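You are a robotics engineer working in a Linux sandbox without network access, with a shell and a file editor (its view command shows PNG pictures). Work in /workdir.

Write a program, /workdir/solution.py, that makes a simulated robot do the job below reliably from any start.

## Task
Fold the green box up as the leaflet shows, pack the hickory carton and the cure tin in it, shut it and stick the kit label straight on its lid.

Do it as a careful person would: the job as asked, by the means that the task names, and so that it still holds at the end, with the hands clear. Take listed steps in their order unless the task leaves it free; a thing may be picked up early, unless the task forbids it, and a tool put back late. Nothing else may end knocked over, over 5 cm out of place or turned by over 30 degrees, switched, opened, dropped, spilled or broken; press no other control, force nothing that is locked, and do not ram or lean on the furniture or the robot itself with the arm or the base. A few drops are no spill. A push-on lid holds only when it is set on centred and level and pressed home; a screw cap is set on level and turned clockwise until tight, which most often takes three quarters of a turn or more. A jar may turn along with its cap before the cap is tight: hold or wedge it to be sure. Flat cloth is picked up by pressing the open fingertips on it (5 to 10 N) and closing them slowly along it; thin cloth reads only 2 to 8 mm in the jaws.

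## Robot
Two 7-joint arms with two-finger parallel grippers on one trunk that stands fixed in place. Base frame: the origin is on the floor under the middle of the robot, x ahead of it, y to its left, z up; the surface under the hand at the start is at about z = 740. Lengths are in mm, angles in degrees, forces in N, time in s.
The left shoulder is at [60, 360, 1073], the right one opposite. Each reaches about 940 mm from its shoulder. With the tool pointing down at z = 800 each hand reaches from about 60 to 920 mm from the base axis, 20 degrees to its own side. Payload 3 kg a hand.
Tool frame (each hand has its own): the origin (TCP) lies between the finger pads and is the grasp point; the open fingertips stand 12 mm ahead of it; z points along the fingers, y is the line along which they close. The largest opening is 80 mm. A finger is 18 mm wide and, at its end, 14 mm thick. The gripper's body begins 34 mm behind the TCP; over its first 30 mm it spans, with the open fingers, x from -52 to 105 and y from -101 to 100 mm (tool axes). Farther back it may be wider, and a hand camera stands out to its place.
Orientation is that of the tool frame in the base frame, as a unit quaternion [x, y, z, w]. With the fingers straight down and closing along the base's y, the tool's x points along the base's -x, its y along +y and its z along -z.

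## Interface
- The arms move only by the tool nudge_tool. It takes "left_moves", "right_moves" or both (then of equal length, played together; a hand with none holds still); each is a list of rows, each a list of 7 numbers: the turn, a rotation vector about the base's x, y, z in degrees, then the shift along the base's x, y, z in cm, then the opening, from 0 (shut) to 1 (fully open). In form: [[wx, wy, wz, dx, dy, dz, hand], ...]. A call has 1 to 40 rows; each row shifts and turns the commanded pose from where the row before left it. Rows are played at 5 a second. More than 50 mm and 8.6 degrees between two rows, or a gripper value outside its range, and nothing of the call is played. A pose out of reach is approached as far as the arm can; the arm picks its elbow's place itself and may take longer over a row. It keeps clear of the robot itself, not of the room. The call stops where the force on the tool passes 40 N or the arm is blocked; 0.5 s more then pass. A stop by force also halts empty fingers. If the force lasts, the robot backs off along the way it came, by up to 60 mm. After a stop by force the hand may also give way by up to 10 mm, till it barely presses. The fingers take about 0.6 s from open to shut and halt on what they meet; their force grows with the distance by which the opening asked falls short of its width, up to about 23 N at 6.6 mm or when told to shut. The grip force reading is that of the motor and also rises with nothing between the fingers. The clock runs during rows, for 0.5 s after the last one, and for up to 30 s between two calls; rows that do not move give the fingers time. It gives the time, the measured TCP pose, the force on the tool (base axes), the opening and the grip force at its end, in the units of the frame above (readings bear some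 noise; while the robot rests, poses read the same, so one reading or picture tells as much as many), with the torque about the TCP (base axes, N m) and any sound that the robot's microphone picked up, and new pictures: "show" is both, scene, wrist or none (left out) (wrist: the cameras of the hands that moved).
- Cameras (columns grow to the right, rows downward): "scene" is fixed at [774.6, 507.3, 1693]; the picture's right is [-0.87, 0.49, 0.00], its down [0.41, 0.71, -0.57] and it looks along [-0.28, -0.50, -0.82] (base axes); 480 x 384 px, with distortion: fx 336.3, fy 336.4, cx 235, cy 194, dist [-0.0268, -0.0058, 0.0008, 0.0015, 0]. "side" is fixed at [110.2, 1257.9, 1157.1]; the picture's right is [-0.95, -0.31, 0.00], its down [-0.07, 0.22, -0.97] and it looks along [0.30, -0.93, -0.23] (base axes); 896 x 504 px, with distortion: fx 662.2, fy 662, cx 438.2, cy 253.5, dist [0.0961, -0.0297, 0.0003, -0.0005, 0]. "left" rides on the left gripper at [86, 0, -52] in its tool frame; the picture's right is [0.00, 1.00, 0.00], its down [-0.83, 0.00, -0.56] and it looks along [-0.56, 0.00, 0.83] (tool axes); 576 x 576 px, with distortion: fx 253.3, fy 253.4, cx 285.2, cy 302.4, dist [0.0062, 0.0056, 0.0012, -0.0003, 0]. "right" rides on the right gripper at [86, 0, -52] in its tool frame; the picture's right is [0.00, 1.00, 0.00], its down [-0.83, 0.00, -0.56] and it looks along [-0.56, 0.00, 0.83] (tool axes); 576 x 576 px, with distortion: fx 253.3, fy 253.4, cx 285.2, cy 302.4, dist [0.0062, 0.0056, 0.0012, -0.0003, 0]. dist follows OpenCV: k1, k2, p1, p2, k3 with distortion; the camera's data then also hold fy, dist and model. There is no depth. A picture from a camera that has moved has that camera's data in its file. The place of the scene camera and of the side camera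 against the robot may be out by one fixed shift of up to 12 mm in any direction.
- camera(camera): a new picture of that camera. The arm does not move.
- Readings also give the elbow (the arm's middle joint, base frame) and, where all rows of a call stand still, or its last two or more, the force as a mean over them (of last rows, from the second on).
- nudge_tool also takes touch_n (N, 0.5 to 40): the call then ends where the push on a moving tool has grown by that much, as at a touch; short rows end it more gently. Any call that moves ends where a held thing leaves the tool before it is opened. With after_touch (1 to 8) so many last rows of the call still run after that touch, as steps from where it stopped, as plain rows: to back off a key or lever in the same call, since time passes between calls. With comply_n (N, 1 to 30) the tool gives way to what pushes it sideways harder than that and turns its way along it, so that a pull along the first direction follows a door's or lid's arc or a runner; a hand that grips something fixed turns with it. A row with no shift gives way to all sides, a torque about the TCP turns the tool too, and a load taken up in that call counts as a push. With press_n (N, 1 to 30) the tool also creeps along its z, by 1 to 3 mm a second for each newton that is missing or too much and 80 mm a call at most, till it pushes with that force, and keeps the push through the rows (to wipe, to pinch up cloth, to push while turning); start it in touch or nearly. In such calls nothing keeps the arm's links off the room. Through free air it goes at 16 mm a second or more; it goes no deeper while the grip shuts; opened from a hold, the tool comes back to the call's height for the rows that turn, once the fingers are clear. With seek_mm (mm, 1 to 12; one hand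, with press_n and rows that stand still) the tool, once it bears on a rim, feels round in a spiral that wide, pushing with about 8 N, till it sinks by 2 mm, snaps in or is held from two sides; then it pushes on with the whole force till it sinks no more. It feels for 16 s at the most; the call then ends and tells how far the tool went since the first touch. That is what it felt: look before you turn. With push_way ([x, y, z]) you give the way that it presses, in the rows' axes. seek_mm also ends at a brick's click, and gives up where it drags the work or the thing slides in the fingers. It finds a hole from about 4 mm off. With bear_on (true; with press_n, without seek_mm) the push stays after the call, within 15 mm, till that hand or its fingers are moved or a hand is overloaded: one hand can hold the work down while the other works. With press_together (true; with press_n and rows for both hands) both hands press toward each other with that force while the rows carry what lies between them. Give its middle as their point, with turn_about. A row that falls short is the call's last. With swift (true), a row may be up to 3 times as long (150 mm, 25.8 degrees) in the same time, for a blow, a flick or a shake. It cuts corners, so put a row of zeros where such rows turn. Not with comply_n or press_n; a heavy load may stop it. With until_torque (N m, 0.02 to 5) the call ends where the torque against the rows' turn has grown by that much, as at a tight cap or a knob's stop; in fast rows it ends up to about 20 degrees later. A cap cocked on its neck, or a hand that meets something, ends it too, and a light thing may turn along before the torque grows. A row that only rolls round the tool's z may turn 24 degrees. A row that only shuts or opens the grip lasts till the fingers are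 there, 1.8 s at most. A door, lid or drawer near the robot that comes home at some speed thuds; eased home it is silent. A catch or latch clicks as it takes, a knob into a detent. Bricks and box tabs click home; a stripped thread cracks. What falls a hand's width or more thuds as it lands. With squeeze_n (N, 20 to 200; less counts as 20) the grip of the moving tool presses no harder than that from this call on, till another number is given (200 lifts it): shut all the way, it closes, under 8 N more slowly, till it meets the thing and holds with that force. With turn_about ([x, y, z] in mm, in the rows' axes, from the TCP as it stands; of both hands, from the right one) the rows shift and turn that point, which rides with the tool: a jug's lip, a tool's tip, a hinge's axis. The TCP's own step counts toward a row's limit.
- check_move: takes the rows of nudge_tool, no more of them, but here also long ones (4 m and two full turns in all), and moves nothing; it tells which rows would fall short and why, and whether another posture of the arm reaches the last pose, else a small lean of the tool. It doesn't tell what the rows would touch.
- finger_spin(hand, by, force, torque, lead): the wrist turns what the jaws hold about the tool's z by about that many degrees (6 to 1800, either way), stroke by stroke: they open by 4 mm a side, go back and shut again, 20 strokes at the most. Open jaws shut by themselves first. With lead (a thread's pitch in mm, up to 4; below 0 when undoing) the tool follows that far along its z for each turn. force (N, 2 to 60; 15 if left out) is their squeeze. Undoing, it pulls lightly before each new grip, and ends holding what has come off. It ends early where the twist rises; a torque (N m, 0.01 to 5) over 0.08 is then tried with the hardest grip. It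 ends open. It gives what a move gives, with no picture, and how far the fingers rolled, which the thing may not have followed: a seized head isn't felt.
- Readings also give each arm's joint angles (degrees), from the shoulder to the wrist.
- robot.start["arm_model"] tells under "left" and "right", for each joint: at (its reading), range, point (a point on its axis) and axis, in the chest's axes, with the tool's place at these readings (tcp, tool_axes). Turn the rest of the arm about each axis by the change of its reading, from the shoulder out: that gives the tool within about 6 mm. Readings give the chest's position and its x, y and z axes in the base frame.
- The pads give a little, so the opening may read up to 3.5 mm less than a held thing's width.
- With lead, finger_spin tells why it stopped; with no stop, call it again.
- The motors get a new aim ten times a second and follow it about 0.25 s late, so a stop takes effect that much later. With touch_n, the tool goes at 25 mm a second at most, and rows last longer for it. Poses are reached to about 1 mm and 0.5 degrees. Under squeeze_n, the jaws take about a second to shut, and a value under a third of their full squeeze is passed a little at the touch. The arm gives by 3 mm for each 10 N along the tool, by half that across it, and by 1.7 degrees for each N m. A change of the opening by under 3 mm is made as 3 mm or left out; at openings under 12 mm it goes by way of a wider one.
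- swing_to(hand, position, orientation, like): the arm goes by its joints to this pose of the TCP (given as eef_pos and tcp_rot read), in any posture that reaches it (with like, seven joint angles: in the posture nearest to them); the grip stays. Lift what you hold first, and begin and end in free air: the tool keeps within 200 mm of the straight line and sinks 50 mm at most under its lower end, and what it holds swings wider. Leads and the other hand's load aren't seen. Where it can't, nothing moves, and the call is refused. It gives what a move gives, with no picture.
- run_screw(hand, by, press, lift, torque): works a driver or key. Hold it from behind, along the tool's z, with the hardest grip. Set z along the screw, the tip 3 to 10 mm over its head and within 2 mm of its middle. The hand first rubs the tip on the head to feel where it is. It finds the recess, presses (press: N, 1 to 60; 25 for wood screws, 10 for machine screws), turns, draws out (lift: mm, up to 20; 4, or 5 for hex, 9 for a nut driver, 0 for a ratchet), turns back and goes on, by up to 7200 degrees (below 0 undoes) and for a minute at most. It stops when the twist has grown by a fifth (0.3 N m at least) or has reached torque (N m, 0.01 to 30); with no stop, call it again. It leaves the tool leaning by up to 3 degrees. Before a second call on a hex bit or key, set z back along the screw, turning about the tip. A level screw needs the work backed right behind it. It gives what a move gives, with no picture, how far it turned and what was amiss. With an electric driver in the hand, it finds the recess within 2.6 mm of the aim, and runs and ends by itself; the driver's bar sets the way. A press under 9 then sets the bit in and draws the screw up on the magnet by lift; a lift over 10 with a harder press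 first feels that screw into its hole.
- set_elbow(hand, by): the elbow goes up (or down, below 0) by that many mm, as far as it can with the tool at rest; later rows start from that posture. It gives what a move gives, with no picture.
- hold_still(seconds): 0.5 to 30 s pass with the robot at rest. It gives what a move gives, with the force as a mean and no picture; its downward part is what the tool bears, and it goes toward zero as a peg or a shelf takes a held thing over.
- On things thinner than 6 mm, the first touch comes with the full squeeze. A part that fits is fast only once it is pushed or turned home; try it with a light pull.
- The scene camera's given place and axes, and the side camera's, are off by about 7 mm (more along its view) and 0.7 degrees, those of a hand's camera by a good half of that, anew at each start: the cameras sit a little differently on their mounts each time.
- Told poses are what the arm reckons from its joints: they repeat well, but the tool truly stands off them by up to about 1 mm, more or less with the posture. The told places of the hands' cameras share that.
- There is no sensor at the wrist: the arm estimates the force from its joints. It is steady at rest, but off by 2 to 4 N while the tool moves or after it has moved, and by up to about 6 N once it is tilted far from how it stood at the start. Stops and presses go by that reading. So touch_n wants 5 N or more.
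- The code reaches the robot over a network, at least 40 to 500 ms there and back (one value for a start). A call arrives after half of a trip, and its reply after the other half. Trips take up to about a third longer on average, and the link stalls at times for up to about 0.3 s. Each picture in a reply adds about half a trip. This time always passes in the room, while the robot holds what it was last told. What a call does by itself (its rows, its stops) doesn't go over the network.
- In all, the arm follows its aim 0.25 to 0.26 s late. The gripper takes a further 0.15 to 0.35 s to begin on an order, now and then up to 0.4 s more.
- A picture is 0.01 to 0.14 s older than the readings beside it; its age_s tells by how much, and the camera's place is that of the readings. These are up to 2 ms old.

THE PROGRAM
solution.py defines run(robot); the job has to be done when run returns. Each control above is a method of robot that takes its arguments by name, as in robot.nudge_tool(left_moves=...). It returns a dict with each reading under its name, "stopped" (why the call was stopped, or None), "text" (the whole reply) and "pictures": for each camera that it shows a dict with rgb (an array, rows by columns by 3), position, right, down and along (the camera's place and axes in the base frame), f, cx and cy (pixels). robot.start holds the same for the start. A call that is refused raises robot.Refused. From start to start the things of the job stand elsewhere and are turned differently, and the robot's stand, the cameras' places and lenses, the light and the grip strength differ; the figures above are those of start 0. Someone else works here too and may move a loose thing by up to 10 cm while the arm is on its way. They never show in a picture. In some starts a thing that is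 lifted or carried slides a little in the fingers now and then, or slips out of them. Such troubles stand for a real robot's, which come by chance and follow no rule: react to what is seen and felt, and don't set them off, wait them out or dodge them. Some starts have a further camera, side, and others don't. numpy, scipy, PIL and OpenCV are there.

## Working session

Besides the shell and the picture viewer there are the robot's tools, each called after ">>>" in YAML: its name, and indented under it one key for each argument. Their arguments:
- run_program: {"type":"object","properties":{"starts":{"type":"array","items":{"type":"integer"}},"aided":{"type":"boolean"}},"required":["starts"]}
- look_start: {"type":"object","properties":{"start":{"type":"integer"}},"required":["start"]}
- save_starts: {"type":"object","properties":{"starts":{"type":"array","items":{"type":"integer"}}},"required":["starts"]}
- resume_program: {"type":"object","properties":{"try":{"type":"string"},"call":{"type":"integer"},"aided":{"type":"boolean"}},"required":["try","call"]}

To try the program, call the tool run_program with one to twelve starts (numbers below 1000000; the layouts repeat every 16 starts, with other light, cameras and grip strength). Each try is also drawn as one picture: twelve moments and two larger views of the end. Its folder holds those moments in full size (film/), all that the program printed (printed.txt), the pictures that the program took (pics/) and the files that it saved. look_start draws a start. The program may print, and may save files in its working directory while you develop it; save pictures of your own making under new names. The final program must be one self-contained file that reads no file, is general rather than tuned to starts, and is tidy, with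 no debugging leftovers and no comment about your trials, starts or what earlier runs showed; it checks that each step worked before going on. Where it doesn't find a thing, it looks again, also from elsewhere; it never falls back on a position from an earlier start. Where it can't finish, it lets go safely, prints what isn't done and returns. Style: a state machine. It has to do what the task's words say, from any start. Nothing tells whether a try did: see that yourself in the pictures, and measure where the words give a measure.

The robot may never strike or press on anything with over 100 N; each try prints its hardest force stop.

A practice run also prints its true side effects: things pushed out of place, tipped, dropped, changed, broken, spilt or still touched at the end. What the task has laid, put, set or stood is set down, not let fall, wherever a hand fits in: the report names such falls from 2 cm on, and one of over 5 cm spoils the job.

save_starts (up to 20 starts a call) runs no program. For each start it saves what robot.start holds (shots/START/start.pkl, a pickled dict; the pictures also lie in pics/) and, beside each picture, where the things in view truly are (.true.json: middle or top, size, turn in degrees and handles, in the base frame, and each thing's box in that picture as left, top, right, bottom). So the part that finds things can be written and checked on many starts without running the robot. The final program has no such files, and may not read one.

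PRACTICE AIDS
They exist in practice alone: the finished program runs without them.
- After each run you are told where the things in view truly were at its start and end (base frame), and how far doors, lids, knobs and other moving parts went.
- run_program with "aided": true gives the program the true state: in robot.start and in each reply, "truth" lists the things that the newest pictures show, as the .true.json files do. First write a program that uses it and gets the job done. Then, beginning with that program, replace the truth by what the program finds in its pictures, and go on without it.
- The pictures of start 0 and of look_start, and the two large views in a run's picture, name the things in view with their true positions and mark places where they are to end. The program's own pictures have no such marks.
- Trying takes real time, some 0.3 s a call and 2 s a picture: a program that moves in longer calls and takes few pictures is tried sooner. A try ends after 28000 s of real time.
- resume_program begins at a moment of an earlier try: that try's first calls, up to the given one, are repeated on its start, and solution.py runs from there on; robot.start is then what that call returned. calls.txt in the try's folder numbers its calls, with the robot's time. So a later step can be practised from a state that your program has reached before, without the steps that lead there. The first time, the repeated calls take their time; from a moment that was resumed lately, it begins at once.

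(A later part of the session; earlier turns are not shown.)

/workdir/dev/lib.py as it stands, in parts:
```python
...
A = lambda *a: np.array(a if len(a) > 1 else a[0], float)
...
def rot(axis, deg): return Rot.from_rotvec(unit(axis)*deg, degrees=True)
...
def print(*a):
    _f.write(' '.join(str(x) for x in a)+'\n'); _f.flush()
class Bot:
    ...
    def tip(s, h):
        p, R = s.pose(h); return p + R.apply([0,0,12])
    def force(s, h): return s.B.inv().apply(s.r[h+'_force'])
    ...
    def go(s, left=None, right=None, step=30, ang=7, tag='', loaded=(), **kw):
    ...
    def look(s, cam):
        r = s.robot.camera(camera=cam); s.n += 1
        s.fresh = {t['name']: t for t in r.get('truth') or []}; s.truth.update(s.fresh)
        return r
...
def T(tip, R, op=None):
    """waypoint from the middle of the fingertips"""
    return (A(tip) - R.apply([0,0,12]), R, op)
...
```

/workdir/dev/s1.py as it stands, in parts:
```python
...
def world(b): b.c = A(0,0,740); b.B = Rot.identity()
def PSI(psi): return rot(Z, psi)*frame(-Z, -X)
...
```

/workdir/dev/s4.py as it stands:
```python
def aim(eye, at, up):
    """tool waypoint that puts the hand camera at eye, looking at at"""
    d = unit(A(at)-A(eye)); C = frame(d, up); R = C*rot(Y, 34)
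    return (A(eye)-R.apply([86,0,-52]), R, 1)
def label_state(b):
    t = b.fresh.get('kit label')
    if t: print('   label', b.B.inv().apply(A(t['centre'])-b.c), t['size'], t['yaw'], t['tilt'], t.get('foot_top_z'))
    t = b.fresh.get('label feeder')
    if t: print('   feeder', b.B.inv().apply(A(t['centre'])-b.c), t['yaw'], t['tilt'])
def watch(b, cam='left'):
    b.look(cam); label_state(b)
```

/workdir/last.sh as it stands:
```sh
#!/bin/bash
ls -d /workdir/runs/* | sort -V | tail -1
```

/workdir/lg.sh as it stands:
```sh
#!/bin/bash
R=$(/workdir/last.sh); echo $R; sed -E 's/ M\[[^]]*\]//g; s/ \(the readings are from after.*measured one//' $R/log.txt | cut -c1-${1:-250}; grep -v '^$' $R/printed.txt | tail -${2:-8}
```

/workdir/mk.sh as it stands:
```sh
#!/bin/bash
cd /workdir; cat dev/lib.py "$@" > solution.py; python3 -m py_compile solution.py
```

View /workdir/tmp/a.png

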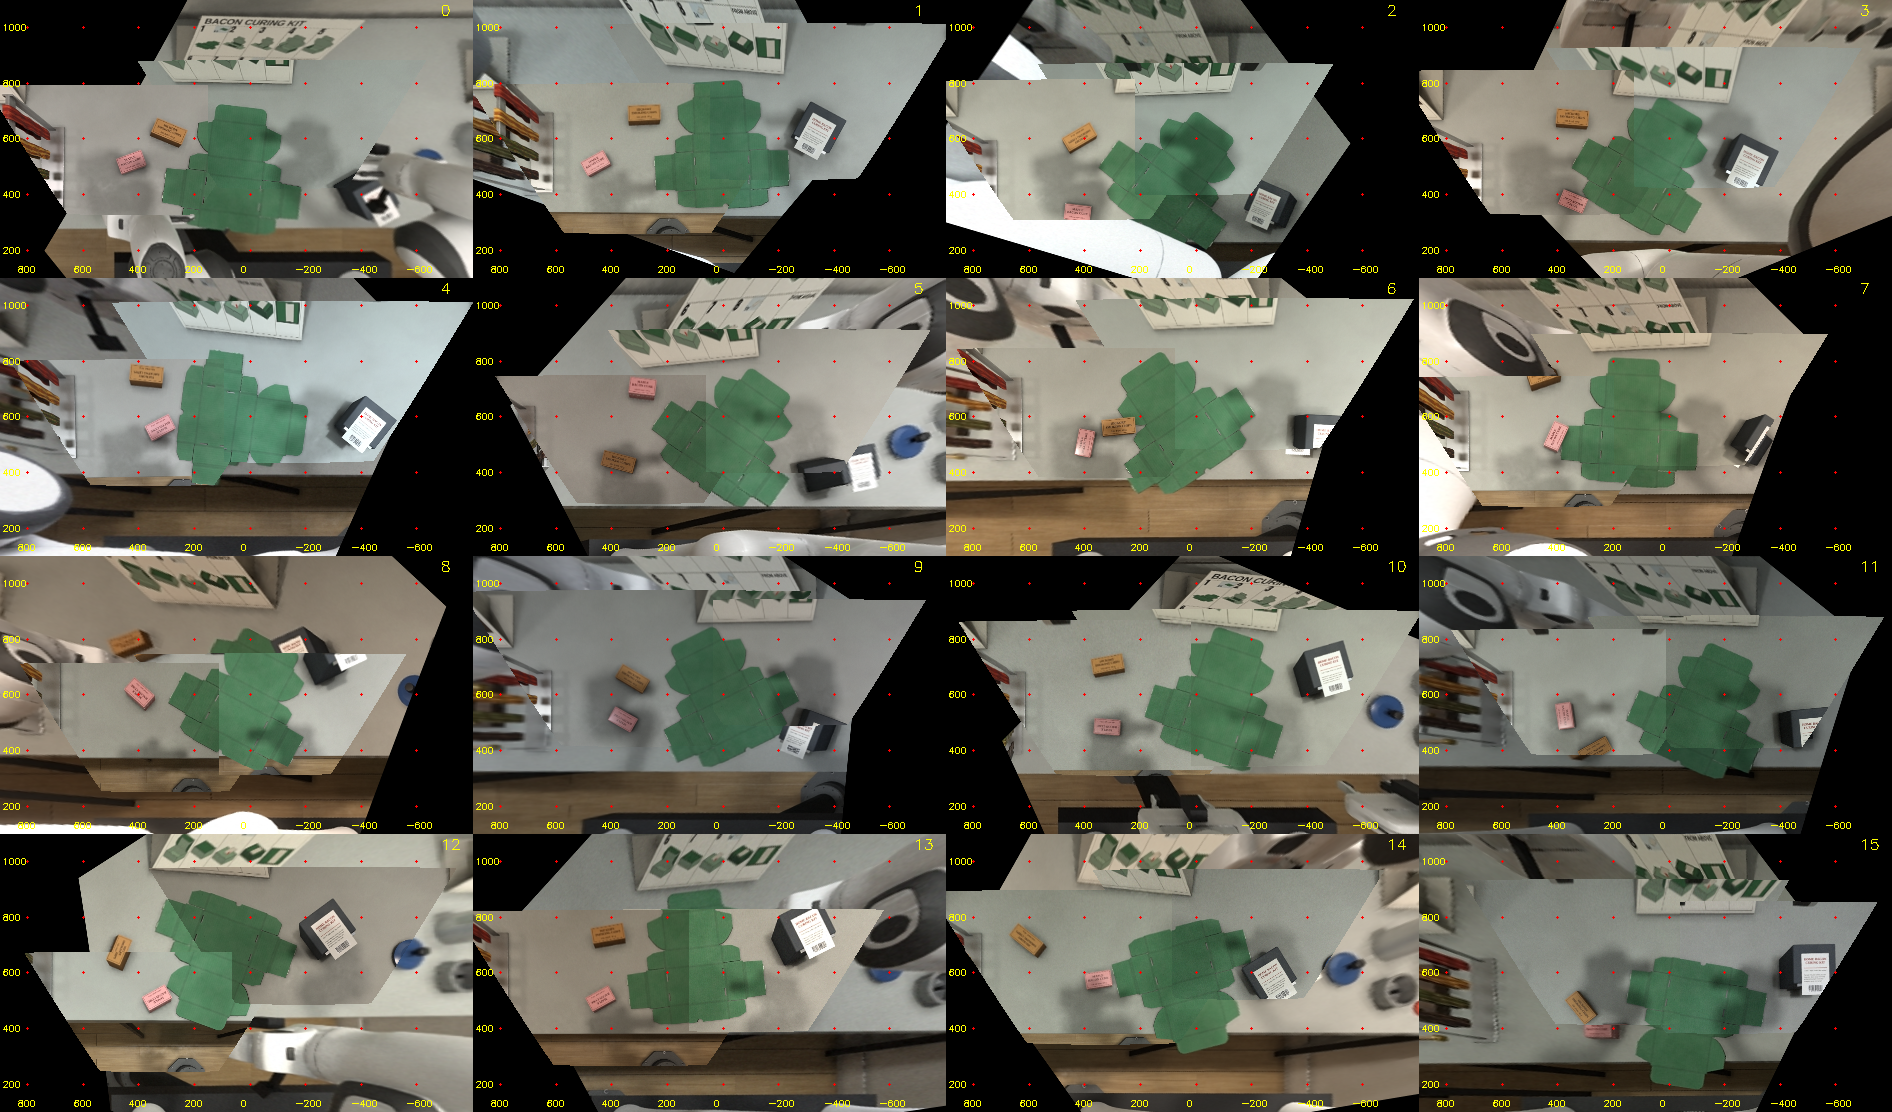

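```bash
cd /workdir && sed -n '/^def drag/,/^def [a-z]*(/p' runs/029*/solution.py | head -20; sed -n '/^def main/,$p' runs/029*/solution.py | head -8; head -8 runs/029*/log.txt | cut -c1-250; echo; sed -n '/^def roll_flap/,/^def unpinch/p' runs/049_start13/solution.py;  sed -n '/^def main/,$p' runs/049_start13/solution.py; for r in 038 043 046 052 058 059; do echo "--- $r"; sed -n '/^def main/,$p' runs/${r}_start13/solution.py | tail -n +2; done
```

```text
def drag(b, x, y, yaw):
    fit_frame(b); c0 = b.c.copy(); y0 = b.B.as_rotvec(degrees=True)[2]; turn = (yaw-y0+180) % 360-180
    b.c = A(0,0,740); b.B = Rot.identity(); c0[2] = 0; c1 = A(x, y, 0)
    R = {-1: frame(-Z, Y), 1: frame(-Z, -Y)}
    def P(s, t, z): return c0+(c1-c0)*t+rot(Z, turn*(t-0.5)).apply([0, -s*112, z])
    b.go(**{H[s]: [T(P(s,0,120), R[s], 0), T(P(s,0,10), R[s], 0)] for s in H}, step=45)
    b.go(**{H[s]: [T(P(s,0,3), R[s], 0)] for s in H}, step=4, tag='near')
    b.go(**{H[s]: [(None,)]*4 for s in H}, press_n=8, tag='press')
    z = {s: b.tip(H[s])[2] for s in H}
    b.go(**{H[s]: [T(P(s,t,z[s]), R[s], 0) for t in np.linspace(0,1,7)[1:]] for s in H}, step=12, press_n=8, tag='drag')
    up(b, H.values(), 130); fit_frame(b)
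def front(b):
frame [557.0 101.0 740.0] [-0.0 -0.0 -83.8]
#1  t=4 | l tip[575.3 210.8 9.5] F[-0.7 -0.9 1.1] M[310 -270 -170] g0.0/16 | r tip[539.4 -9.1 10.5] F[-0.3 1.5 0.3] M[-110 -130 50] g0.0/12 ## - box [557.0 101.0 1.0] yaw -84 tilt 0
#2 near t=5 | l tip[574.7 211.9 3.1] F[-1.5 0.7 2.7] M[-40 -310 -110] g0.0/16 | r tip[538.6 -9.7 3.4] F[0.1 0.4 1.9] M[-100 80 -50] g0.0/12 ## - box [557.0 101.0 1.0] yaw -84 tilt 0
#3 press t=7 | l tip[574.7 211.9 3.0] F[-2.5 0.8 6.4] M[-40 -300 -90] g0.0/16 | r tip[538.7 -9.7 3.3] F[-1.6 -0.5 7.4] M[-190 150 -10] g0.0/12 ## - box [557.0 101.0 1.0] yaw -84 tilt 0
#4 drag t=10 | l tip[469.4 210.7 3.3] F[4.6 0.3 8.7] M[170 90 30] g0.0/17 | r tip[506.2 -10.4 3.2] F[4.0 -0.8 7.7] M[-90 10 70] g0.0/12 ## - box [509.0 104.0 1.0] yaw -75 tilt 0
#5  t=13 | l tip[467.3 210.7 113.5] F[0.0 -0.9 -0.5] M[190 -260 60] g0.0/16 | r tip[502.9 -10.4 113.4] F[-1.0 1.8 -1.4] M[-140 -120 90] g0.0/12 ## - box [509.0 104.0 2.0] yaw -75 tilt 0
frame [509.0 104.0 740.0] [-0.0 -0.0 -74.9]
#6  t=17 | l tip[-19.8 75.7 100.3] F[0.7 -0.3 1.0] M[362 78 -20] g80.0/0 | r tip[32.2 -149.0 110.7] F[-0.3 0.7 0.6] M[-52 34 100] g0.0/12 ## - box [0.0 0.0 2.0] yaw -75 tilt 0

def roll_flap(b, s, V=-5, g=42):
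    h = H[s]; R = lean(14)*DOWN; back = (0, g/2+14, 0); op = g/80
    P = lambda a: E((108.2+114*cosd(a), V, 1.5+114*sind(a)), R, back, op)
    work(b, s, [E((240,V,130), R, back, op), E((240,V,60), R, back, op), P(31)], step=35, tag='behind flap')
    work(b, s, [P(a) for a in range(40, 91, 10)], step=22, loaded=[h], tag='up')
    Q = lambda e: E((104-np.interp(e, [20,80], [42,48])*cosd(e), V, 68+np.interp(e, [20,80], [42,48])*sind(e)), R, back, op)
    for es in ((80,70,60,50), (40,30,20,12)):
        work(b, s, [Q(e) for e in es], step=10, loaded=[h], tag='roll %d' % es[-1])
    O = lambda u, z, l, g: E((u,V,z), lean(l)*DOWN, (0,-g/2,0), g/80)
    work(b, s, [O(112,45,10,g), O(112,36,6,g)], step=6, loaded=[h], tag='down')
    work(b, s, [O(111,33,3,33), (None,), O(110,31,0,25), (None,)], step=6, loaded=[h], tag='shut')
    for k in range(5):
        b.go(**{h: [(None,)]*8}, press_n=22, push_way=[0,0,-1], tag='press')
        z = b.tip(h)[2]-3
        work(b, s, [T((105.5,V,z), DOWN, 0), (None,), (None,), (None,)], step=6, tag='squeeze')
        gap = b.r[h+'_finger_gap']
        if gap < 10.2 and b.tip(h)[2] < 22.6: break
        work(b, s, [O(110,b.tip(h)[2],0,gap+8), (None,)], step=6, tag='ease')
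    work(b, s, [(None,None,0.35)]*3+[T((105,V,110), DOWN, 0.35)], tag='off')
def unpinch(b, s, op=0.5):
def main(b):
    fit_frame(b); s = -1; h = H[s]; toe = (0,-40,0); V = -35
    P = lambda a: E((108.2+118*cosd(a), np.interp(a, [20,70], [V,-5]), 1.5+118*sind(a)), lean(np.interp(a, [20,90], [40,15]))*DOWN, toe, 1)
    for As in (range(14,55,8), range(62,95,8)):
        work(b, s, [P(a) for a in As], step=20, loaded=[H[s]], tag='flap')
    w = P(40)
    work(b, s, [P(a) for a in range(85, 39, -9)]+[(w[0]+A(30,0,70),)+w[1:]], step=25, tag='flap off')
    V = -5; g = 42
    R = lean(14)*DOWN; back = (0, g/2+14, 0); op = g/80
    P = lambda a: E((108.2+114*cosd(a), V, 1.5+114*sind(a)), R, back, op)
    work(b, s, [E((240,V,130), R, back, op), E((240,V,60), R, back, op), P(31)], step=35, tag='behind flap')
    work(b, s, [P(a) for a in range(40, 91, 10)], step=22, loaded=[h], tag='up')
    Q = lambda e: E((104-np.interp(e, [20,80], [42,48])*cosd(e), V, 68+np.interp(e, [20,80], [42,48])*sind(e)), R, back, op)
    for es in ((80,70,60,50), (40,30,20,12)):
        work(b, s, [Q(e) for e in es], step=10, loaded=[h], tag='roll %d' % es[-1])
    O = lambda u, z, l, g: E((u,V,z), lean(l)*DOWN, (0,-g/2,0), g/80)
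    work(b, s, [O(112,45,10,g), O(112,36,6,g)], step=6, loaded=[h], tag='down')
    work(b, s, [O(111,33,3,33), (None,), O(110,31,0,25), (None,)], step=6, loaded=[h], tag='shut')
    work(b, s, [O(110,30,0,19), (None,)], step=6, loaded=[h], tag='shut')
    work(b, s, [T((105.5,V,30), DOWN, 0), (None,), (None,), (None,)], step=6, tag='squeeze')
    for k in range(3):
        gap = b.r[h+'_finger_gap']
        work(b, s, [O(110,b.tip(h)[2],0,gap+5), (None,)], step=6, tag='ease')
        b.go(**{h: [(None,)]*8}, press_n=22, push_way=[0,0,-1], tag='press')
        z = b.tip(h)[2]
        work(b, s, [T((105.5,V,z), DOWN, 0), (None,), (None,), (None,)], step=6, tag='squeeze')
        gap = b.r[h+'_finger_gap']
        if gap < 10.2 and b.tip(h)[2] < 22.6: break
    work(b, s, [(None,None,0.35)]*3+[T((105,V,110), DOWN, 0.35)], tag='off')
    b.look('side')
--- 038
--- 043
--- 046
    fit_frame(b); s = 1; V=-5
    O = lambda u, z, l, g: E((u,V,z), lean(l)*DOWN, (0,-g/2,0), g/80)
    for k in range(3):
        g = b.r['right_finger_gap']+8
        work(b, s, [O(110,b.tip('right')[2],0,g), (None,)], step=6, tag='ease')
        b.go(right=[(None,)]*8, press_n=22, push_way=[0,0,-1], tag='press')
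        z = b.tip('right')[2]-3
        work(b, s, [T((107,V,z), DOWN, 0), (None,), (None,), (None,)], step=6, tag='squeeze', show='wrist')
        print([l for l in b.r['text'].split('\n') if 'sound' in l or 'click' in l])
    work(b, s, [(None,None,0.4)]*3, tag='open')
    work(b, s, [T((105,V,110), DOWN, 0.4)], tag='off', show='wrist')
--- 052
    b.look('scene'); fit_frame(b)
    pack(b, 'cure tin', -1); fit_frame(b)
    pinch_side(b, -1); bear(b, 'left', 8)
    crease_wing(b, 1, 99)
    b.look('side')
--- 058
    b.look('scene'); fit_frame(b)
    shift(b, 'left', b.pose('left')+(0,), 500, 200, -90); fit_frame(b)
    unpinch(b, -1)
    hold_tuck(b, -1, 98); fit_frame(b)
    crease_wing(b, 1, 101, (40,22,11))
    let_tuck(b, -1)
    hold_tuck(b, 1, 99); fit_frame(b)
    crease_wing(b, -1, 101, (40,22,11))
    work(b, -1, [T((260,-40,200), DOWN)], step=40)
    b.look('side'); b.log('side')
--- 059
    b.look('scene'); fit_frame(b)
    R = rot(X, 30)*DOWN
    work(b, -1, [T((105, -85, 125), R, 0.5), T((105, -45, 48), R, 0.5)], step=30)
    work(b, -1, [(None, None, 0)]*2, tag='pinch side'); bear(b, 'left', 10)
    fold_tuck(b, 1)
    shift(b, 'left', b.pose('left')+(0,), 490, 50, -90)
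    unpinch(b, -1); b.look('side'); b.log('before'); fit_frame(b)
    shut(b, lid_angle(b), b.truth['green box tuck flap']['now'])
    b.look('side'); b.log('side')
```

```bash
cd /workdir && cat > dev/x.py <<'E'
def main(b):
    world(b); h = 'right'
    b.go(left=[T((450,400,250), PSI(0))])
    def state():
        t = b.truth['green box']; return A(t['centre'][0], t['centre'][1], 0), t['yaw']
    for op, n, d, turn, step, R0 in ((1,5,(0,80),0,10,None), (1,10,(0,80),0,10,None), (1,10,(0,-80),0,30,None), (0,8,(0,80),0,10,None), (1,5,(0,0),60,10,None), (1,12,(0,0),60,10,None), (1,8,(0,0),-60,30,None), (1,8,(60,0),0,10,rot(Y,-15)), (1,8,(-60,0),0,10,rot(Y,-15))):
        c, y0 = state(); p = c+rot(Z,y0).apply([0,40,0]); R = (R0 or Rot.identity())*PSI(0 if turn >= 0 else 60)
        b.go(right=[T(p+60*Z, R, op), T(p+12*Z, R, op)], step=40)
        b.go(right=[(None,)]*6, press_n=n, push_way=[0,0,-1])
        p = b.tip(h); p[2] -= n*0.3; D = A(*d, 0)
        b.go(right=[T(p+D*t, rot(Z,turn*t)*R) for t in (.25,.5,.75,1)], step=step, ang=step/4)
        f = b.force(h)
        b.go(right=[T(p+D+40*Z, rot(Z,turn)*R)], step=40); b.look('scene')
        c1, y1 = state(); print(op, n, d, turn, step, '->', c1+rot(Z,y1).apply([0,40,0])-c-rot(Z,y0).apply([0,40,0]), y1-y0, 'F', f)
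E
./mk.sh dev/s1.py dev/s2.py dev/s3.py dev/s4.py dev/x.py
```

```text
(no output)
```

>>> run_program:
  starts: [15]
  aided: true

```text
start 15: the program ran to its end; ended at 27 s after 19 calls; force stops 1, the hardest at 40 N; side effects: ck box is still touched; picture: runs/075_start15/film.png
truly, at the start (base frame, mm): green box middle [512.0, -95.0, 742.0], turned 81.0 degrees; hickory carton middle [476.0, 314.0, 750.0], turned -141.0 degrees; green box inside top [508.0, -95.0, 743.0], turned 81.0 degrees; cure tin middle [389.0, 196.0, 750.0], turned -91.0 degrees; kit label middle [573.0, -451.0, 815.0], turned -89.0 degrees; green box left front ear middle [587.0, -244.0, 742.0], turned to -0.0 degrees (shut 90.0, open 0.0); green box left outer wall middle [489.0, -235.0, 742.0], turned to 0.0 degrees (shut 90.0, open 0.0); green box left wall top middle [483.0, -270.0, 742.0], turned to -0.0 degrees (shut 90.0, open 0.0); green box left inner wall middle [478.0, -305.0, 742.0], turned to -0.0 degrees (shut 90.0, open 0.0); green box front wall middle [610.0, -112.0, 742.0], turned to -0.0 degrees (shut 90.0, open 0.0); green box right inner wall middle [547.0, 114.0, 742.0], turned to -0.0 degrees (shut 90.0, open 0.0); green box left back ear middle [394.0, -213.0, 742.0], turned to -0.0 degrees (shut 90.0, open 0.0); green box right wall top middle [541.0, 79.0, 742.0], turned to -0.0 degrees (shut 90.0, open 0.0); green box right outer wall middle [535.0, 44.0, 742.0], turned to -0.0 degrees (shut 90.0, open 0.0); label feeder middle [599.0, -450.0, 777.0], turned -89.0 degrees; green box right front ear middle [631.0, 22.0, 742.0], turned to -0.0 degrees (shut 90.0, open 0.0)
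truly, at the end (base frame, mm): green box middle [521.0, -48.0, 741.0], turned 82.0 degrees; hickory carton middle [476.0, 314.0, 750.0], turned -141.0 degrees; green box inside top [517.0, -48.0, 743.0], turned 82.0 degrees; cure tin middle [389.0, 196.0, 750.0], turned -91.0 degrees; kit label middle [573.0, -451.0, 815.0], turned -89.0 degrees; green box back wall middle [422.0, -34.0, 742.0], turned to 0.0 degrees (shut 90.0, open 0.0); green box right back ear middle [443.0, 99.0, 742.0], turned to 0.1 degrees (shut 90.0, open 0.0); green box right outer wall middle [540.0, 91.0, 742.0], turned to 0.0 degrees (shut 90.0, open 0.0); green box front wall middle [618.0, -62.0, 742.0], turned to 0.0 degrees (shut 90.0, open 0.0); green box left back ear middle [405.0, -168.0, 742.0], turned to 0.0 degrees (shut 90.0, open 0.0); green box left outer wall middle [501.0, -188.0, 742.0], turned to 0.0 degrees (shut 90.0, open 0.0); green box lid middle [326.0, -20.0, 742.0], turned to -0.0 degrees (shut 90.0, open 0.0); green box right wall top middle [545.0, 127.0, 742.0], turned to -0.0 degrees (shut 90.0, open 0.0); green box right front ear middle [636.0, 72.0, 742.0], turned to 0.1 degrees (shut 90.0, open 0.0); green box left wall top middle [496.0, -223.0, 742.0], turned to -0.0 degrees (shut 90.0, open 0.0); green box right lid wing middle [342.0, 100.0, 742.0], turned to 0.0 degrees (shut 90.0, open 0.0)
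truly, parts that move: green box left front ear turns from 90 (shut) to 0 (open) degrees: -0 at the start, -0 to -0 on the way, 0 at the end; green box left outer wall turns from 90 (shut) to 0 (open) degrees: 0 at the start, 0 to 0 on the way, 0 at the end; green box left wall top turns from 90 (shut) to 0 (open) degrees: -0 at the start, -0 to -0 on the way, -0 at the end; green box left inner wall turns from 90 (shut) to 0 (open) degrees: -0 at the start, -0 to -0 on the way, -0 at the end; green box front wall turns from 90 (shut) to 0 (open) degrees: -0 at the start, -0 to -0 on the way, 0 at the end; green box right inner wall turns from 90 (shut) to 0 (open) degrees: -0 at the start, -0 to -0 on the way, -0 at the end; green box left back ear turns from 90 (shut) to 0 (open) degrees: -0 at the start, -0 to -0 on the way, 0 at the end; green box right wall top turns from 90 (shut) to 0 (open) degrees: -0 at the start, -0 to -0 on the way, -0 at the end
```

```bash
cd /workdir && ./lg.sh 260
```

```text
/workdir/runs/075_start15
1 5 (0, 80) 0 10 -> [3.0 34.0 0.0] 0.0 F [-0.3 -4.9 11.6]
1 10 (0, 80) 0 10 -> [1.9 39.3 0.0] 1.0 F [0.0 -6.7 15.5]
1 10 (0, -80) 0 30 -> [2.0 -50.0 0.0] 0.0 F [-1.7 6.2 16.7]
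#19  t=27 | r[480.3 -34.2 3.5] F[-0.1 0.3 -0.9] g10.1 STOP: stopped in row 6 (right hand): the force on the tool passed its limit at 40 N ## - box[521 -48 1] y82 t0
abort stopped
```

```bash
cd /workdir; ls; ls dev; cat mk.sh; cat dev/lib.py; cat dev/s1.py
```

```text
__pycache__
dev
last.sh
lg.sh
mk.sh
pics
runs
shots
solution.py
start0
tmp
e1.py
e10.py
e11.py
e12.py
e13.py
e14.py
e15.py
e16.py
e17.py
e18.py
e2.py
e3.py
e4.py
e5.py
e6.py
e7.py
e8.py
e9.py
kin.py
lib.py
mont.py
rect.py
s1.py
s2.py
s3.py
s4.py
truth.py
x.py
x_check.py
x_lay.py
x_shut.py
#!/bin/bash
cd /workdir; cat dev/lib.py "$@" > solution.py; python3 -m py_compile solution.py
import numpy as np, os, pickle, time
from scipy.spatial.transform import Rotation as Rot, Slerp
np.set_printoptions(precision=1, suppress=True, linewidth=200, formatter={'float': lambda x: '%.1f' % x, 'int': str})
A = lambda *a: np.array(a if len(a) > 1 else a[0], float)
def unit(v):
    v = A(v); return v/np.linalg.norm(v)
def frame(z, x):
    z = unit(z); x = A(x); x = unit(x - z*(x@z))
    return Rot.from_matrix(np.c_[x, np.cross(z, x), z])
def rot(axis, deg): return Rot.from_rotvec(unit(axis)*deg, degrees=True)
X, Y, Z = np.eye(3)
sind = lambda a: np.sin(np.radians(a)); cosd = lambda a: np.cos(np.radians(a))
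SHORT = {'front wall':'F','back wall':'B','lid':'lid','tuck flap':'tuck','left front ear':'LFe','right front ear':'RFe','left back ear':'LBe','right back ear':'RBe',
 'left outer wall':'LO','right outer wall':'RO','left wall top':'LT','right wall top':'RT','left inner wall':'LI','right inner wall':'RI','left lid wing':'Lw','right lid wing':'Rw'}
_f = open('log.txt', 'w')
def print(*a):
    _f.write(' '.join(str(x) for x in a)+'\n'); _f.flush()
class Bot:
    def __init__(s, robot):
        s.robot = robot; s.r = robot.start; s.n = 0
        s.op = {h: min(1, max(0, s.r[h+'_finger_gap']/80)) for h in ('left', 'right')}
        for h in s.op:
            if s.r[h+'_finger_gap'] < 1.5: s.op[h] = 0
        s.truth = {}; s.cmd = {}; s.strict = True; s.note(s.r)
        s.c = A(0,0,0); s.B = Rot.identity()
    def note(s, r):
        s.r = r
        s.fresh = {t['name']: t for t in r.get('truth') or []}
        s.truth.update(s.fresh)
    def box_from_truth(s):
        b = s.truth['green box']; s.c = A(b['centre'][0], b['centre'][1], 740); 
        ys = []
        yaw = b['yaw']
        s.B = rot(Z, yaw)
    def pose(s, h):
        return s.B.inv().apply(A(s.r[h+'_eef_pos'])-s.c), s.B.inv()*Rot.from_quat(s.r[h+'_tcp_rot'])
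    def tip(s, h):
        p, R = s.pose(h); return p + R.apply([0,0,12])
    def force(s, h): return s.B.inv().apply(s.r[h+'_force'])
    def rows(s, left=None, right=None, step=30, ang=7, loaded=()):
        ways = {h: w for h, w in (('left', left), ('right', right)) if w}
        n = max(len(w) for w in ways.values())
        cur = {h: s.cmd[h] if h in loaded and s.cmd.get(h) else s.pose(h) for h in ways}; op = dict(s.op); out = {h: [] for h in ways}
        for i in range(n):
            seg = {}; k = 1
            for h, w in ways.items():
                wp = w[min(i, len(w)-1)]
                p = cur[h][0] if wp[0] is None else A(wp[0]); R = cur[h][1] if len(wp) < 2 or wp[1] is None else wp[1]
                o = wp[2] if len(wp) > 2 and wp[2] is not None else op[h]
                d = s.B.apply(p-cur[h][0]); rv = s.B.apply((R*cur[h][1].inv()).as_rotvec(degrees=True))
                seg[h] = (d, rv, o); cur[h] = (p, R); op[h] = o
                k = max(k, int(np.ceil(np.linalg.norm(d)/step)), int(np.ceil(np.linalg.norm(rv)/ang)))
            for h, (d, rv, o) in seg.items():
                out[h] += [[float(x) for x in list(rv/k)+list(d/k/10)+[o]]]*k
        s.end = cur
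        return out, op
    def go(s, left=None, right=None, step=30, ang=7, tag='', loaded=(), **kw):
        out, op = s.rows(left, right, step, ang, loaded)
        n = len(next(iter(out.values())))
        for i in range(0, n, 40):
            k = dict(kw)
            if i+40 < n: k.pop('show', None)
            r = s.robot.nudge_tool(**{h+'_moves': v[i:i+40] for h, v in out.items()}, **k)
            s.n += 1; s.note(r)
            if not r['stopped'] and 'out of reach' in r['text']: r['stopped'] = 'short'
            if r['stopped']: break
        s.op = op
        for h in out: s.cmd[h] = None if r['stopped'] or 'press_n' in kw else s.end[h]
        s.log(tag, out.keys())
        if r['stopped'] and 'as much as was asked' not in r['stopped'] and s.strict: raise SystemError('stopped')
        return r
    def call(s, name, **kw):
        r = getattr(s.robot, name)(**kw); s.n += 1
        if name != 'check_move' and 'left_eef_pos' in r: s.note(r)
        return r
    def look(s, cam):
        r = s.robot.camera(camera=cam); s.n += 1
        s.fresh = {t['name']: t for t in r.get('truth') or []}; s.truth.update(s.fresh)
        return r
    def angles(s):
        return ' '.join('%s=%.0f' % (v, s.fresh['green box '+k]['now']) for k, v in SHORT.items() if 'green box '+k in s.fresh and abs(s.fresh['green box '+k]['now']) > 1.5) or '-'
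    def log(s, tag, hands=('left', 'right')):
        r = s.r; t = '#%d %s t=%.0f' % (s.n, tag, r['time_s'])
        for h in hands:
            t += ' | %s%s F%s g%.1f' % (h[0], s.tip(h), s.force(h), r[h+'_finger_gap'])
        if r['stopped']: t += ' TOUCH' if 'as much as was asked' in r['stopped'] else ' STOP: ' + str(r['stopped'])[:200]
        extra = [l for l in r['text'].split('\n') if not l.startswith(('left_', 'right_', 'time_s', 'chest', 'left joints', 'right joints', 'stops so far')) and l.strip() and l != r['stopped']]
        if extra: t += ' || ' + ' / '.join(extra)[:300]
        b = s.fresh.get('green box')
        if tag or r['stopped']: print(t, '##', s.angles(), ('box%s y%.0f t%s' % (s.B.inv().apply(A(b['centre'])-s.c).round().astype(int), b['yaw'], b['tilt'])) if b else '')
def T(tip, R, op=None):
    """waypoint from the middle of the fingertips"""
    return (A(tip) - R.apply([0,0,12]), R, op)
def part(b, name):
    t = b.truth['green box '+name]
    return b.B.inv().apply(A(t['pivot'])-b.c), b.B.inv().apply(t['axis']), t['now']
def fit_frame(b):
    """box frame from the floor's true centre and the hinge axes"""
    t = b.truth['green box']; b.c = A(t['centre'][0], t['centre'][1], 740); b.B = rot(Z, t['yaw'])
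    L, Rr = b.truth.get('green box left inner wall'), b.truth.get('green box right inner wall')
    if L and Rr and abs(L['now']) < 1 and abs(Rr['now']) < 1:
        d = A(Rr['pivot'])-A(L['pivot']); yaw = np.degrees(np.arctan2(d[1], d[0]))
        if abs((yaw-t['yaw']+180) % 360-180) < 1: b.B = rot(Z, yaw)
    print('frame', b.c, b.B.as_rotvec(degrees=True))
def hold(b, h, at, R, n=20, op=0, high=110):
    b.go(**{h: [T((at[0], at[1], 14), R, op)]}, step=45)
    b.go(**{h: [T((at[0], at[1], -5), R, op)]}, step=2, touch_n=5, tag='touch card')
    b.go(**{h: [(None,)]*5}, press_n=n, push_way=[0,0,-1], bear_on=True, tag='bear')
def ang(b, n): 
    t = b.fresh.get('green box '+n); return t['now'] if t else np.nan
def E(pt, R, off, op=0):
    """waypoint that puts the finger's point off (tool axes, from the fingertips' middle) at pt"""
    return T(A(pt)-R.apply(off), R, op)

def run(robot):
    b = Bot(robot)
    try: main(b)
    except SystemError as e: print('abort', e)
H = {-1: 'left', 1: 'right'}
DOWN = frame(-Z, -Y)          # jaws along u, camera to the front
def OUT(s): return frame(-Z, s*X)   # jaws along v, camera outward
def up(b, hands, z=150):
    b.go(**{h: [(A(*b.pose(h)[0][:2], max(z, b.pose(h)[0][2])), None)] for h in hands}, step=40)
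def support(R, n): return 9*abs(R.apply(X)@n)+14*abs(R.apply(Y)@n)
def level(b, hands):
    b.go(**{h: [(None,)]*4 for h in hands}, press_n=6, push_way=[0,0,-1], tag='level')
    return {h: b.tip(h)[2] for h in hands}
def drag(b, x, y, yaw):
    fit_frame(b); c0 = b.c.copy(); y0 = b.B.as_rotvec(degrees=True)[2]; turn = (yaw-y0+180) % 360-180
    b.c = A(0,0,740); b.B = Rot.identity(); c0[2] = 0; c1 = A(x, y, 0)
    R = {-1: frame(-Z, -X), 1: frame(-Z, -X)}; k = -1 if turn > 0 else 1
    def P(s, t, z, play=2):
        B = rot(Z, y0+turn*t); nu, nv = B.apply(s*X), B.apply(s*k*Y)
        return c0+(c1-c0)*t+nu*(168+support(R[s], nu)+play)+nv*(64+support(R[s], nv)+play)+z*Z
    b.go(**{H[s]: [T(P(s,0,120,-45), R[s], 0), T(P(s,0,8,-45), R[s], 0)] for s in H}, step=45)
    b.go(**{H[s]: [T(P(s,0,3.5,-45), R[s], 0)] for s in H}, step=4, tag='near')
    z = level(b, H.values()); z = {s: z[H[s]]-3+0.9 for s in H}
    b.go(**{H[s]: [T(P(s,0,12,-45), R[s], 0), T(P(s,0,12,10), R[s], 0), T(P(s,0,6,10), R[s], 0)] for s in H}, step=20)
    b.go(**{H[s]: [T(P(s,0,z[s],10), R[s], 0), (None,), T(P(s,0,z[s]), R[s], 0)] for s in H}, step=3, tag='cage')
    b.go(**{H[s]: [T(P(s,t,z[s]), R[s], 0) for t in np.linspace(0,1,7)[1:]] for s in H}, step=8, loaded=H.values(), tag='drag')
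    b.go(**{H[s]: [T(P(s,1,z[s]+2,8), R[s], 0), T(P(s,1,120,8), R[s], 0)] for s in H}, step=40)
    fit_frame(b)
def lean_in(b, h, way, at, R, toe, want, first):
    """push the toe on from at along way until the edge bears on it"""
    b.go(**{h: [E(at, R, toe), (None,)]}, step=5); f0 = b.force(h); d = first
    for _ in range(5):
        b.go(**{h: [E(at+way*d, R, toe), (None,)]}, step=4, loaded=[h], tag='push %.1f' % d)
        n = -(b.force(h)-f0)@way
        if n > want-1: break
        d += max(1.5, 0.7*(want-n))
    return d
def front(b):
    RL = rot(X,-35)*DOWN; U = 30
    R0 = rot(Z,20)*DOWN; toe = max((A(-9,s*14,0) for s in (1,-1)), key=lambda t: R0.apply(t)[1])
    b.go(left=[T((-40,120,130), RL, 1)], right=[T((U,-75,110), R0, 0)], step=45)
    b.go(right=[T((U,-75,8), R0, 0)], step=45); b.go(right=[T((U,-75,3.5), R0, 0)], step=4)
    z0 = level(b, ['right'])['right']-3
    b.go(right=[T((U,-75,10), R0, 0), E((U,-140,8), R0, toe)], step=30)
    hold(b, 'left', (-22,22), RL, 21, op=1)
    fit_frame(b)
    d = lean_in(b, 'right', Y, A(U,-138,z0), R0, toe, 9, 12)
    edge = (b.tip('right')+R0.apply(toe))[1]; vh = edge+65; r0 = vh-(-138+d)
    print('edge', edge, 'r0', r0)
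    P = lambda a, r: A(U, vh-r*cosd(a), z0+r*sind(a))
    b.go(right=[E(P(a,r0), R0, toe) for a in range(3,46,3)], step=4, loaded=['right'], tag='arc')
    Q = lambda a, r: A(U, vh-r*cosd(a)-1.5*sind(a), 1.5+r*sind(a)-1.5*cosd(a)); toe = A(-9,0,0)
    b.go(right=[E(Q(30,68), DOWN, toe), E(Q(15,80), DOWN, toe), E(Q(6,70), DOWN, toe)], step=10, tag='off')
    RA = lambda a: rot(X, np.interp(a, [80,130], [0,22]))*DOWN
    b.go(right=[E(Q(8,60), DOWN, toe)]+[E(Q(a,55), RA(a), toe) for a in range(20,133,7)], step=10, tag='over')
    for a in (138, 144, 150, 156, 162):
        b.go(right=[E(Q(a,55), RA(a), toe), (None,)], step=10, loaded=['right'], tag='over %d' % a)
        if np.linalg.norm(b.force('right')) > 8: break
    b.go(right=[E(Q(a,55), RA(a), toe) for a in range(130,55,-12)]+[E(Q(60,120), DOWN, toe)], step=15, tag='back')
    b.go(left=[T((-22,40,130), RL, 1)], step=40, tag='free')
def about(p, axis, deg, w):
    """waypoint w turned about the line through p"""
    Q = rot(axis, deg); return (A(p)+Q.apply(w[0]-p), Q*w[1])+tuple(w[2:])
def pinch_front(b, s, u=60, z=42):
    h = H[s]; R = rot(Y, s*10)*OUT(s)
    b.go(**{h: [T((s*u,-72,110), R, 0.7), T((s*u,-70,z), R, 0.7), T((s*u,-66.6,z), R, 0.7)]}, step=30)
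    b.go(**{h: [(None,None,0)]*2}, tag='pinch')
    return T((s*u,-66.6,z), R, 0)
def back1(b, top=78):
    fit_frame(b); RL = rot(Y,-15)*OUT(-1)
    b.go(left=[T((-60,197,110), RL, 1)], step=40)
    w = pinch_front(b, 1)
    hold(b, 'left', (-60,197), RL, 21, op=1)
    W = lambda a: about((0,66.6,1.5), -X, a, about((0,-66.6,1.5), X, min(a*0.75,44), w))
    for a0 in range(0, top, 26):
        b.go(right=[W(a) for a in np.linspace(a0, a0+26, 7)[1:]], step=14, loaded=['right'], tag='floor up')
    b.go(right=[W(a) for a in range(top, 39, -6)], step=20, loaded=['right'], tag='floor back')
    b.go(left=[T((-65,197,40), RL, 1), T((-220,260,170), RL, 0)], step=40, tag='holder off')
    b.go(right=[W(a) for a in range(36, -1, -6)], step=20, loaded=['right'], tag='floor down')
    b.go(right=[(None,None,0.7)]*2+[(w[0]+70*Z, None)], step=30, tag='let go')
def back2(b, a0=36, U=0):
    fit_frame(b); RH = rot(Y,12)*OUT(1); toe = A(9,0,0); L = 252
    def P(a):
        o = np.interp(a, [a0, 90], [34, 24])
        return A(U, 66.6+L*cosd(a), L*sind(a)-o) if a < 90 else A(U, 66.6+(L-o)*cosd(a), (L-o)*sind(a))
    st = P(a0)+A(0,30,0)
    b.go(left=[E(st+60*Z, DOWN, toe)], right=[T((222,0,130), RH, 1)], step=45)
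    hold(b, 'right', (222,0), RH, 20, op=1)
    b.go(left=[E(st, DOWN, toe), E(P(a0), DOWN, toe)], step=20, tag='behind')
    for a1 in range(a0, 150, 20):
        b.go(left=[E(P(a), DOWN, toe) for a in range(a1+5,a1+21,5)], step=25, loaded=['left'], tag='arc %d' % (a1+20))
    b.go(left=[E(P(a), DOWN, toe) for a in range(145,55,-8)], step=35, tag='back')
def world(b): b.c = A(0,0,740); b.B = Rot.identity()
def PSI(psi): return rot(Z, psi)*frame(-Z, -X)
def park(b, name, x, y, yaw):
    world(b); t = b.truth[name]; c = A(t['centre'][0], t['centre'][1], 0); w = t['size'][1]
    psi = (t['yaw']+90) % 180-90; R = PSI(psi); z = t['centre'][2]-740-4
    b.go(left=[T(c+130*Z, R, 1), T(c+z*Z, R, 1)], step=40)
    b.go(left=[(None, None, (w-5)/80)]*2, tag='grip')
    p2 = psi+(yaw-psi+90) % 180-90; d = A(x, y, 0)
    b.go(left=[T(c+(z+32)*Z, R), T(d+(z+32)*Z, PSI(p2)), T(d+9*Z, PSI(p2))], step=30)
    b.go(left=[T(d+6.5*Z, PSI(p2)), (None,None,1), (None,None,1), T(d+130*Z, PSI(p2))], step=30, tag='parked')
```

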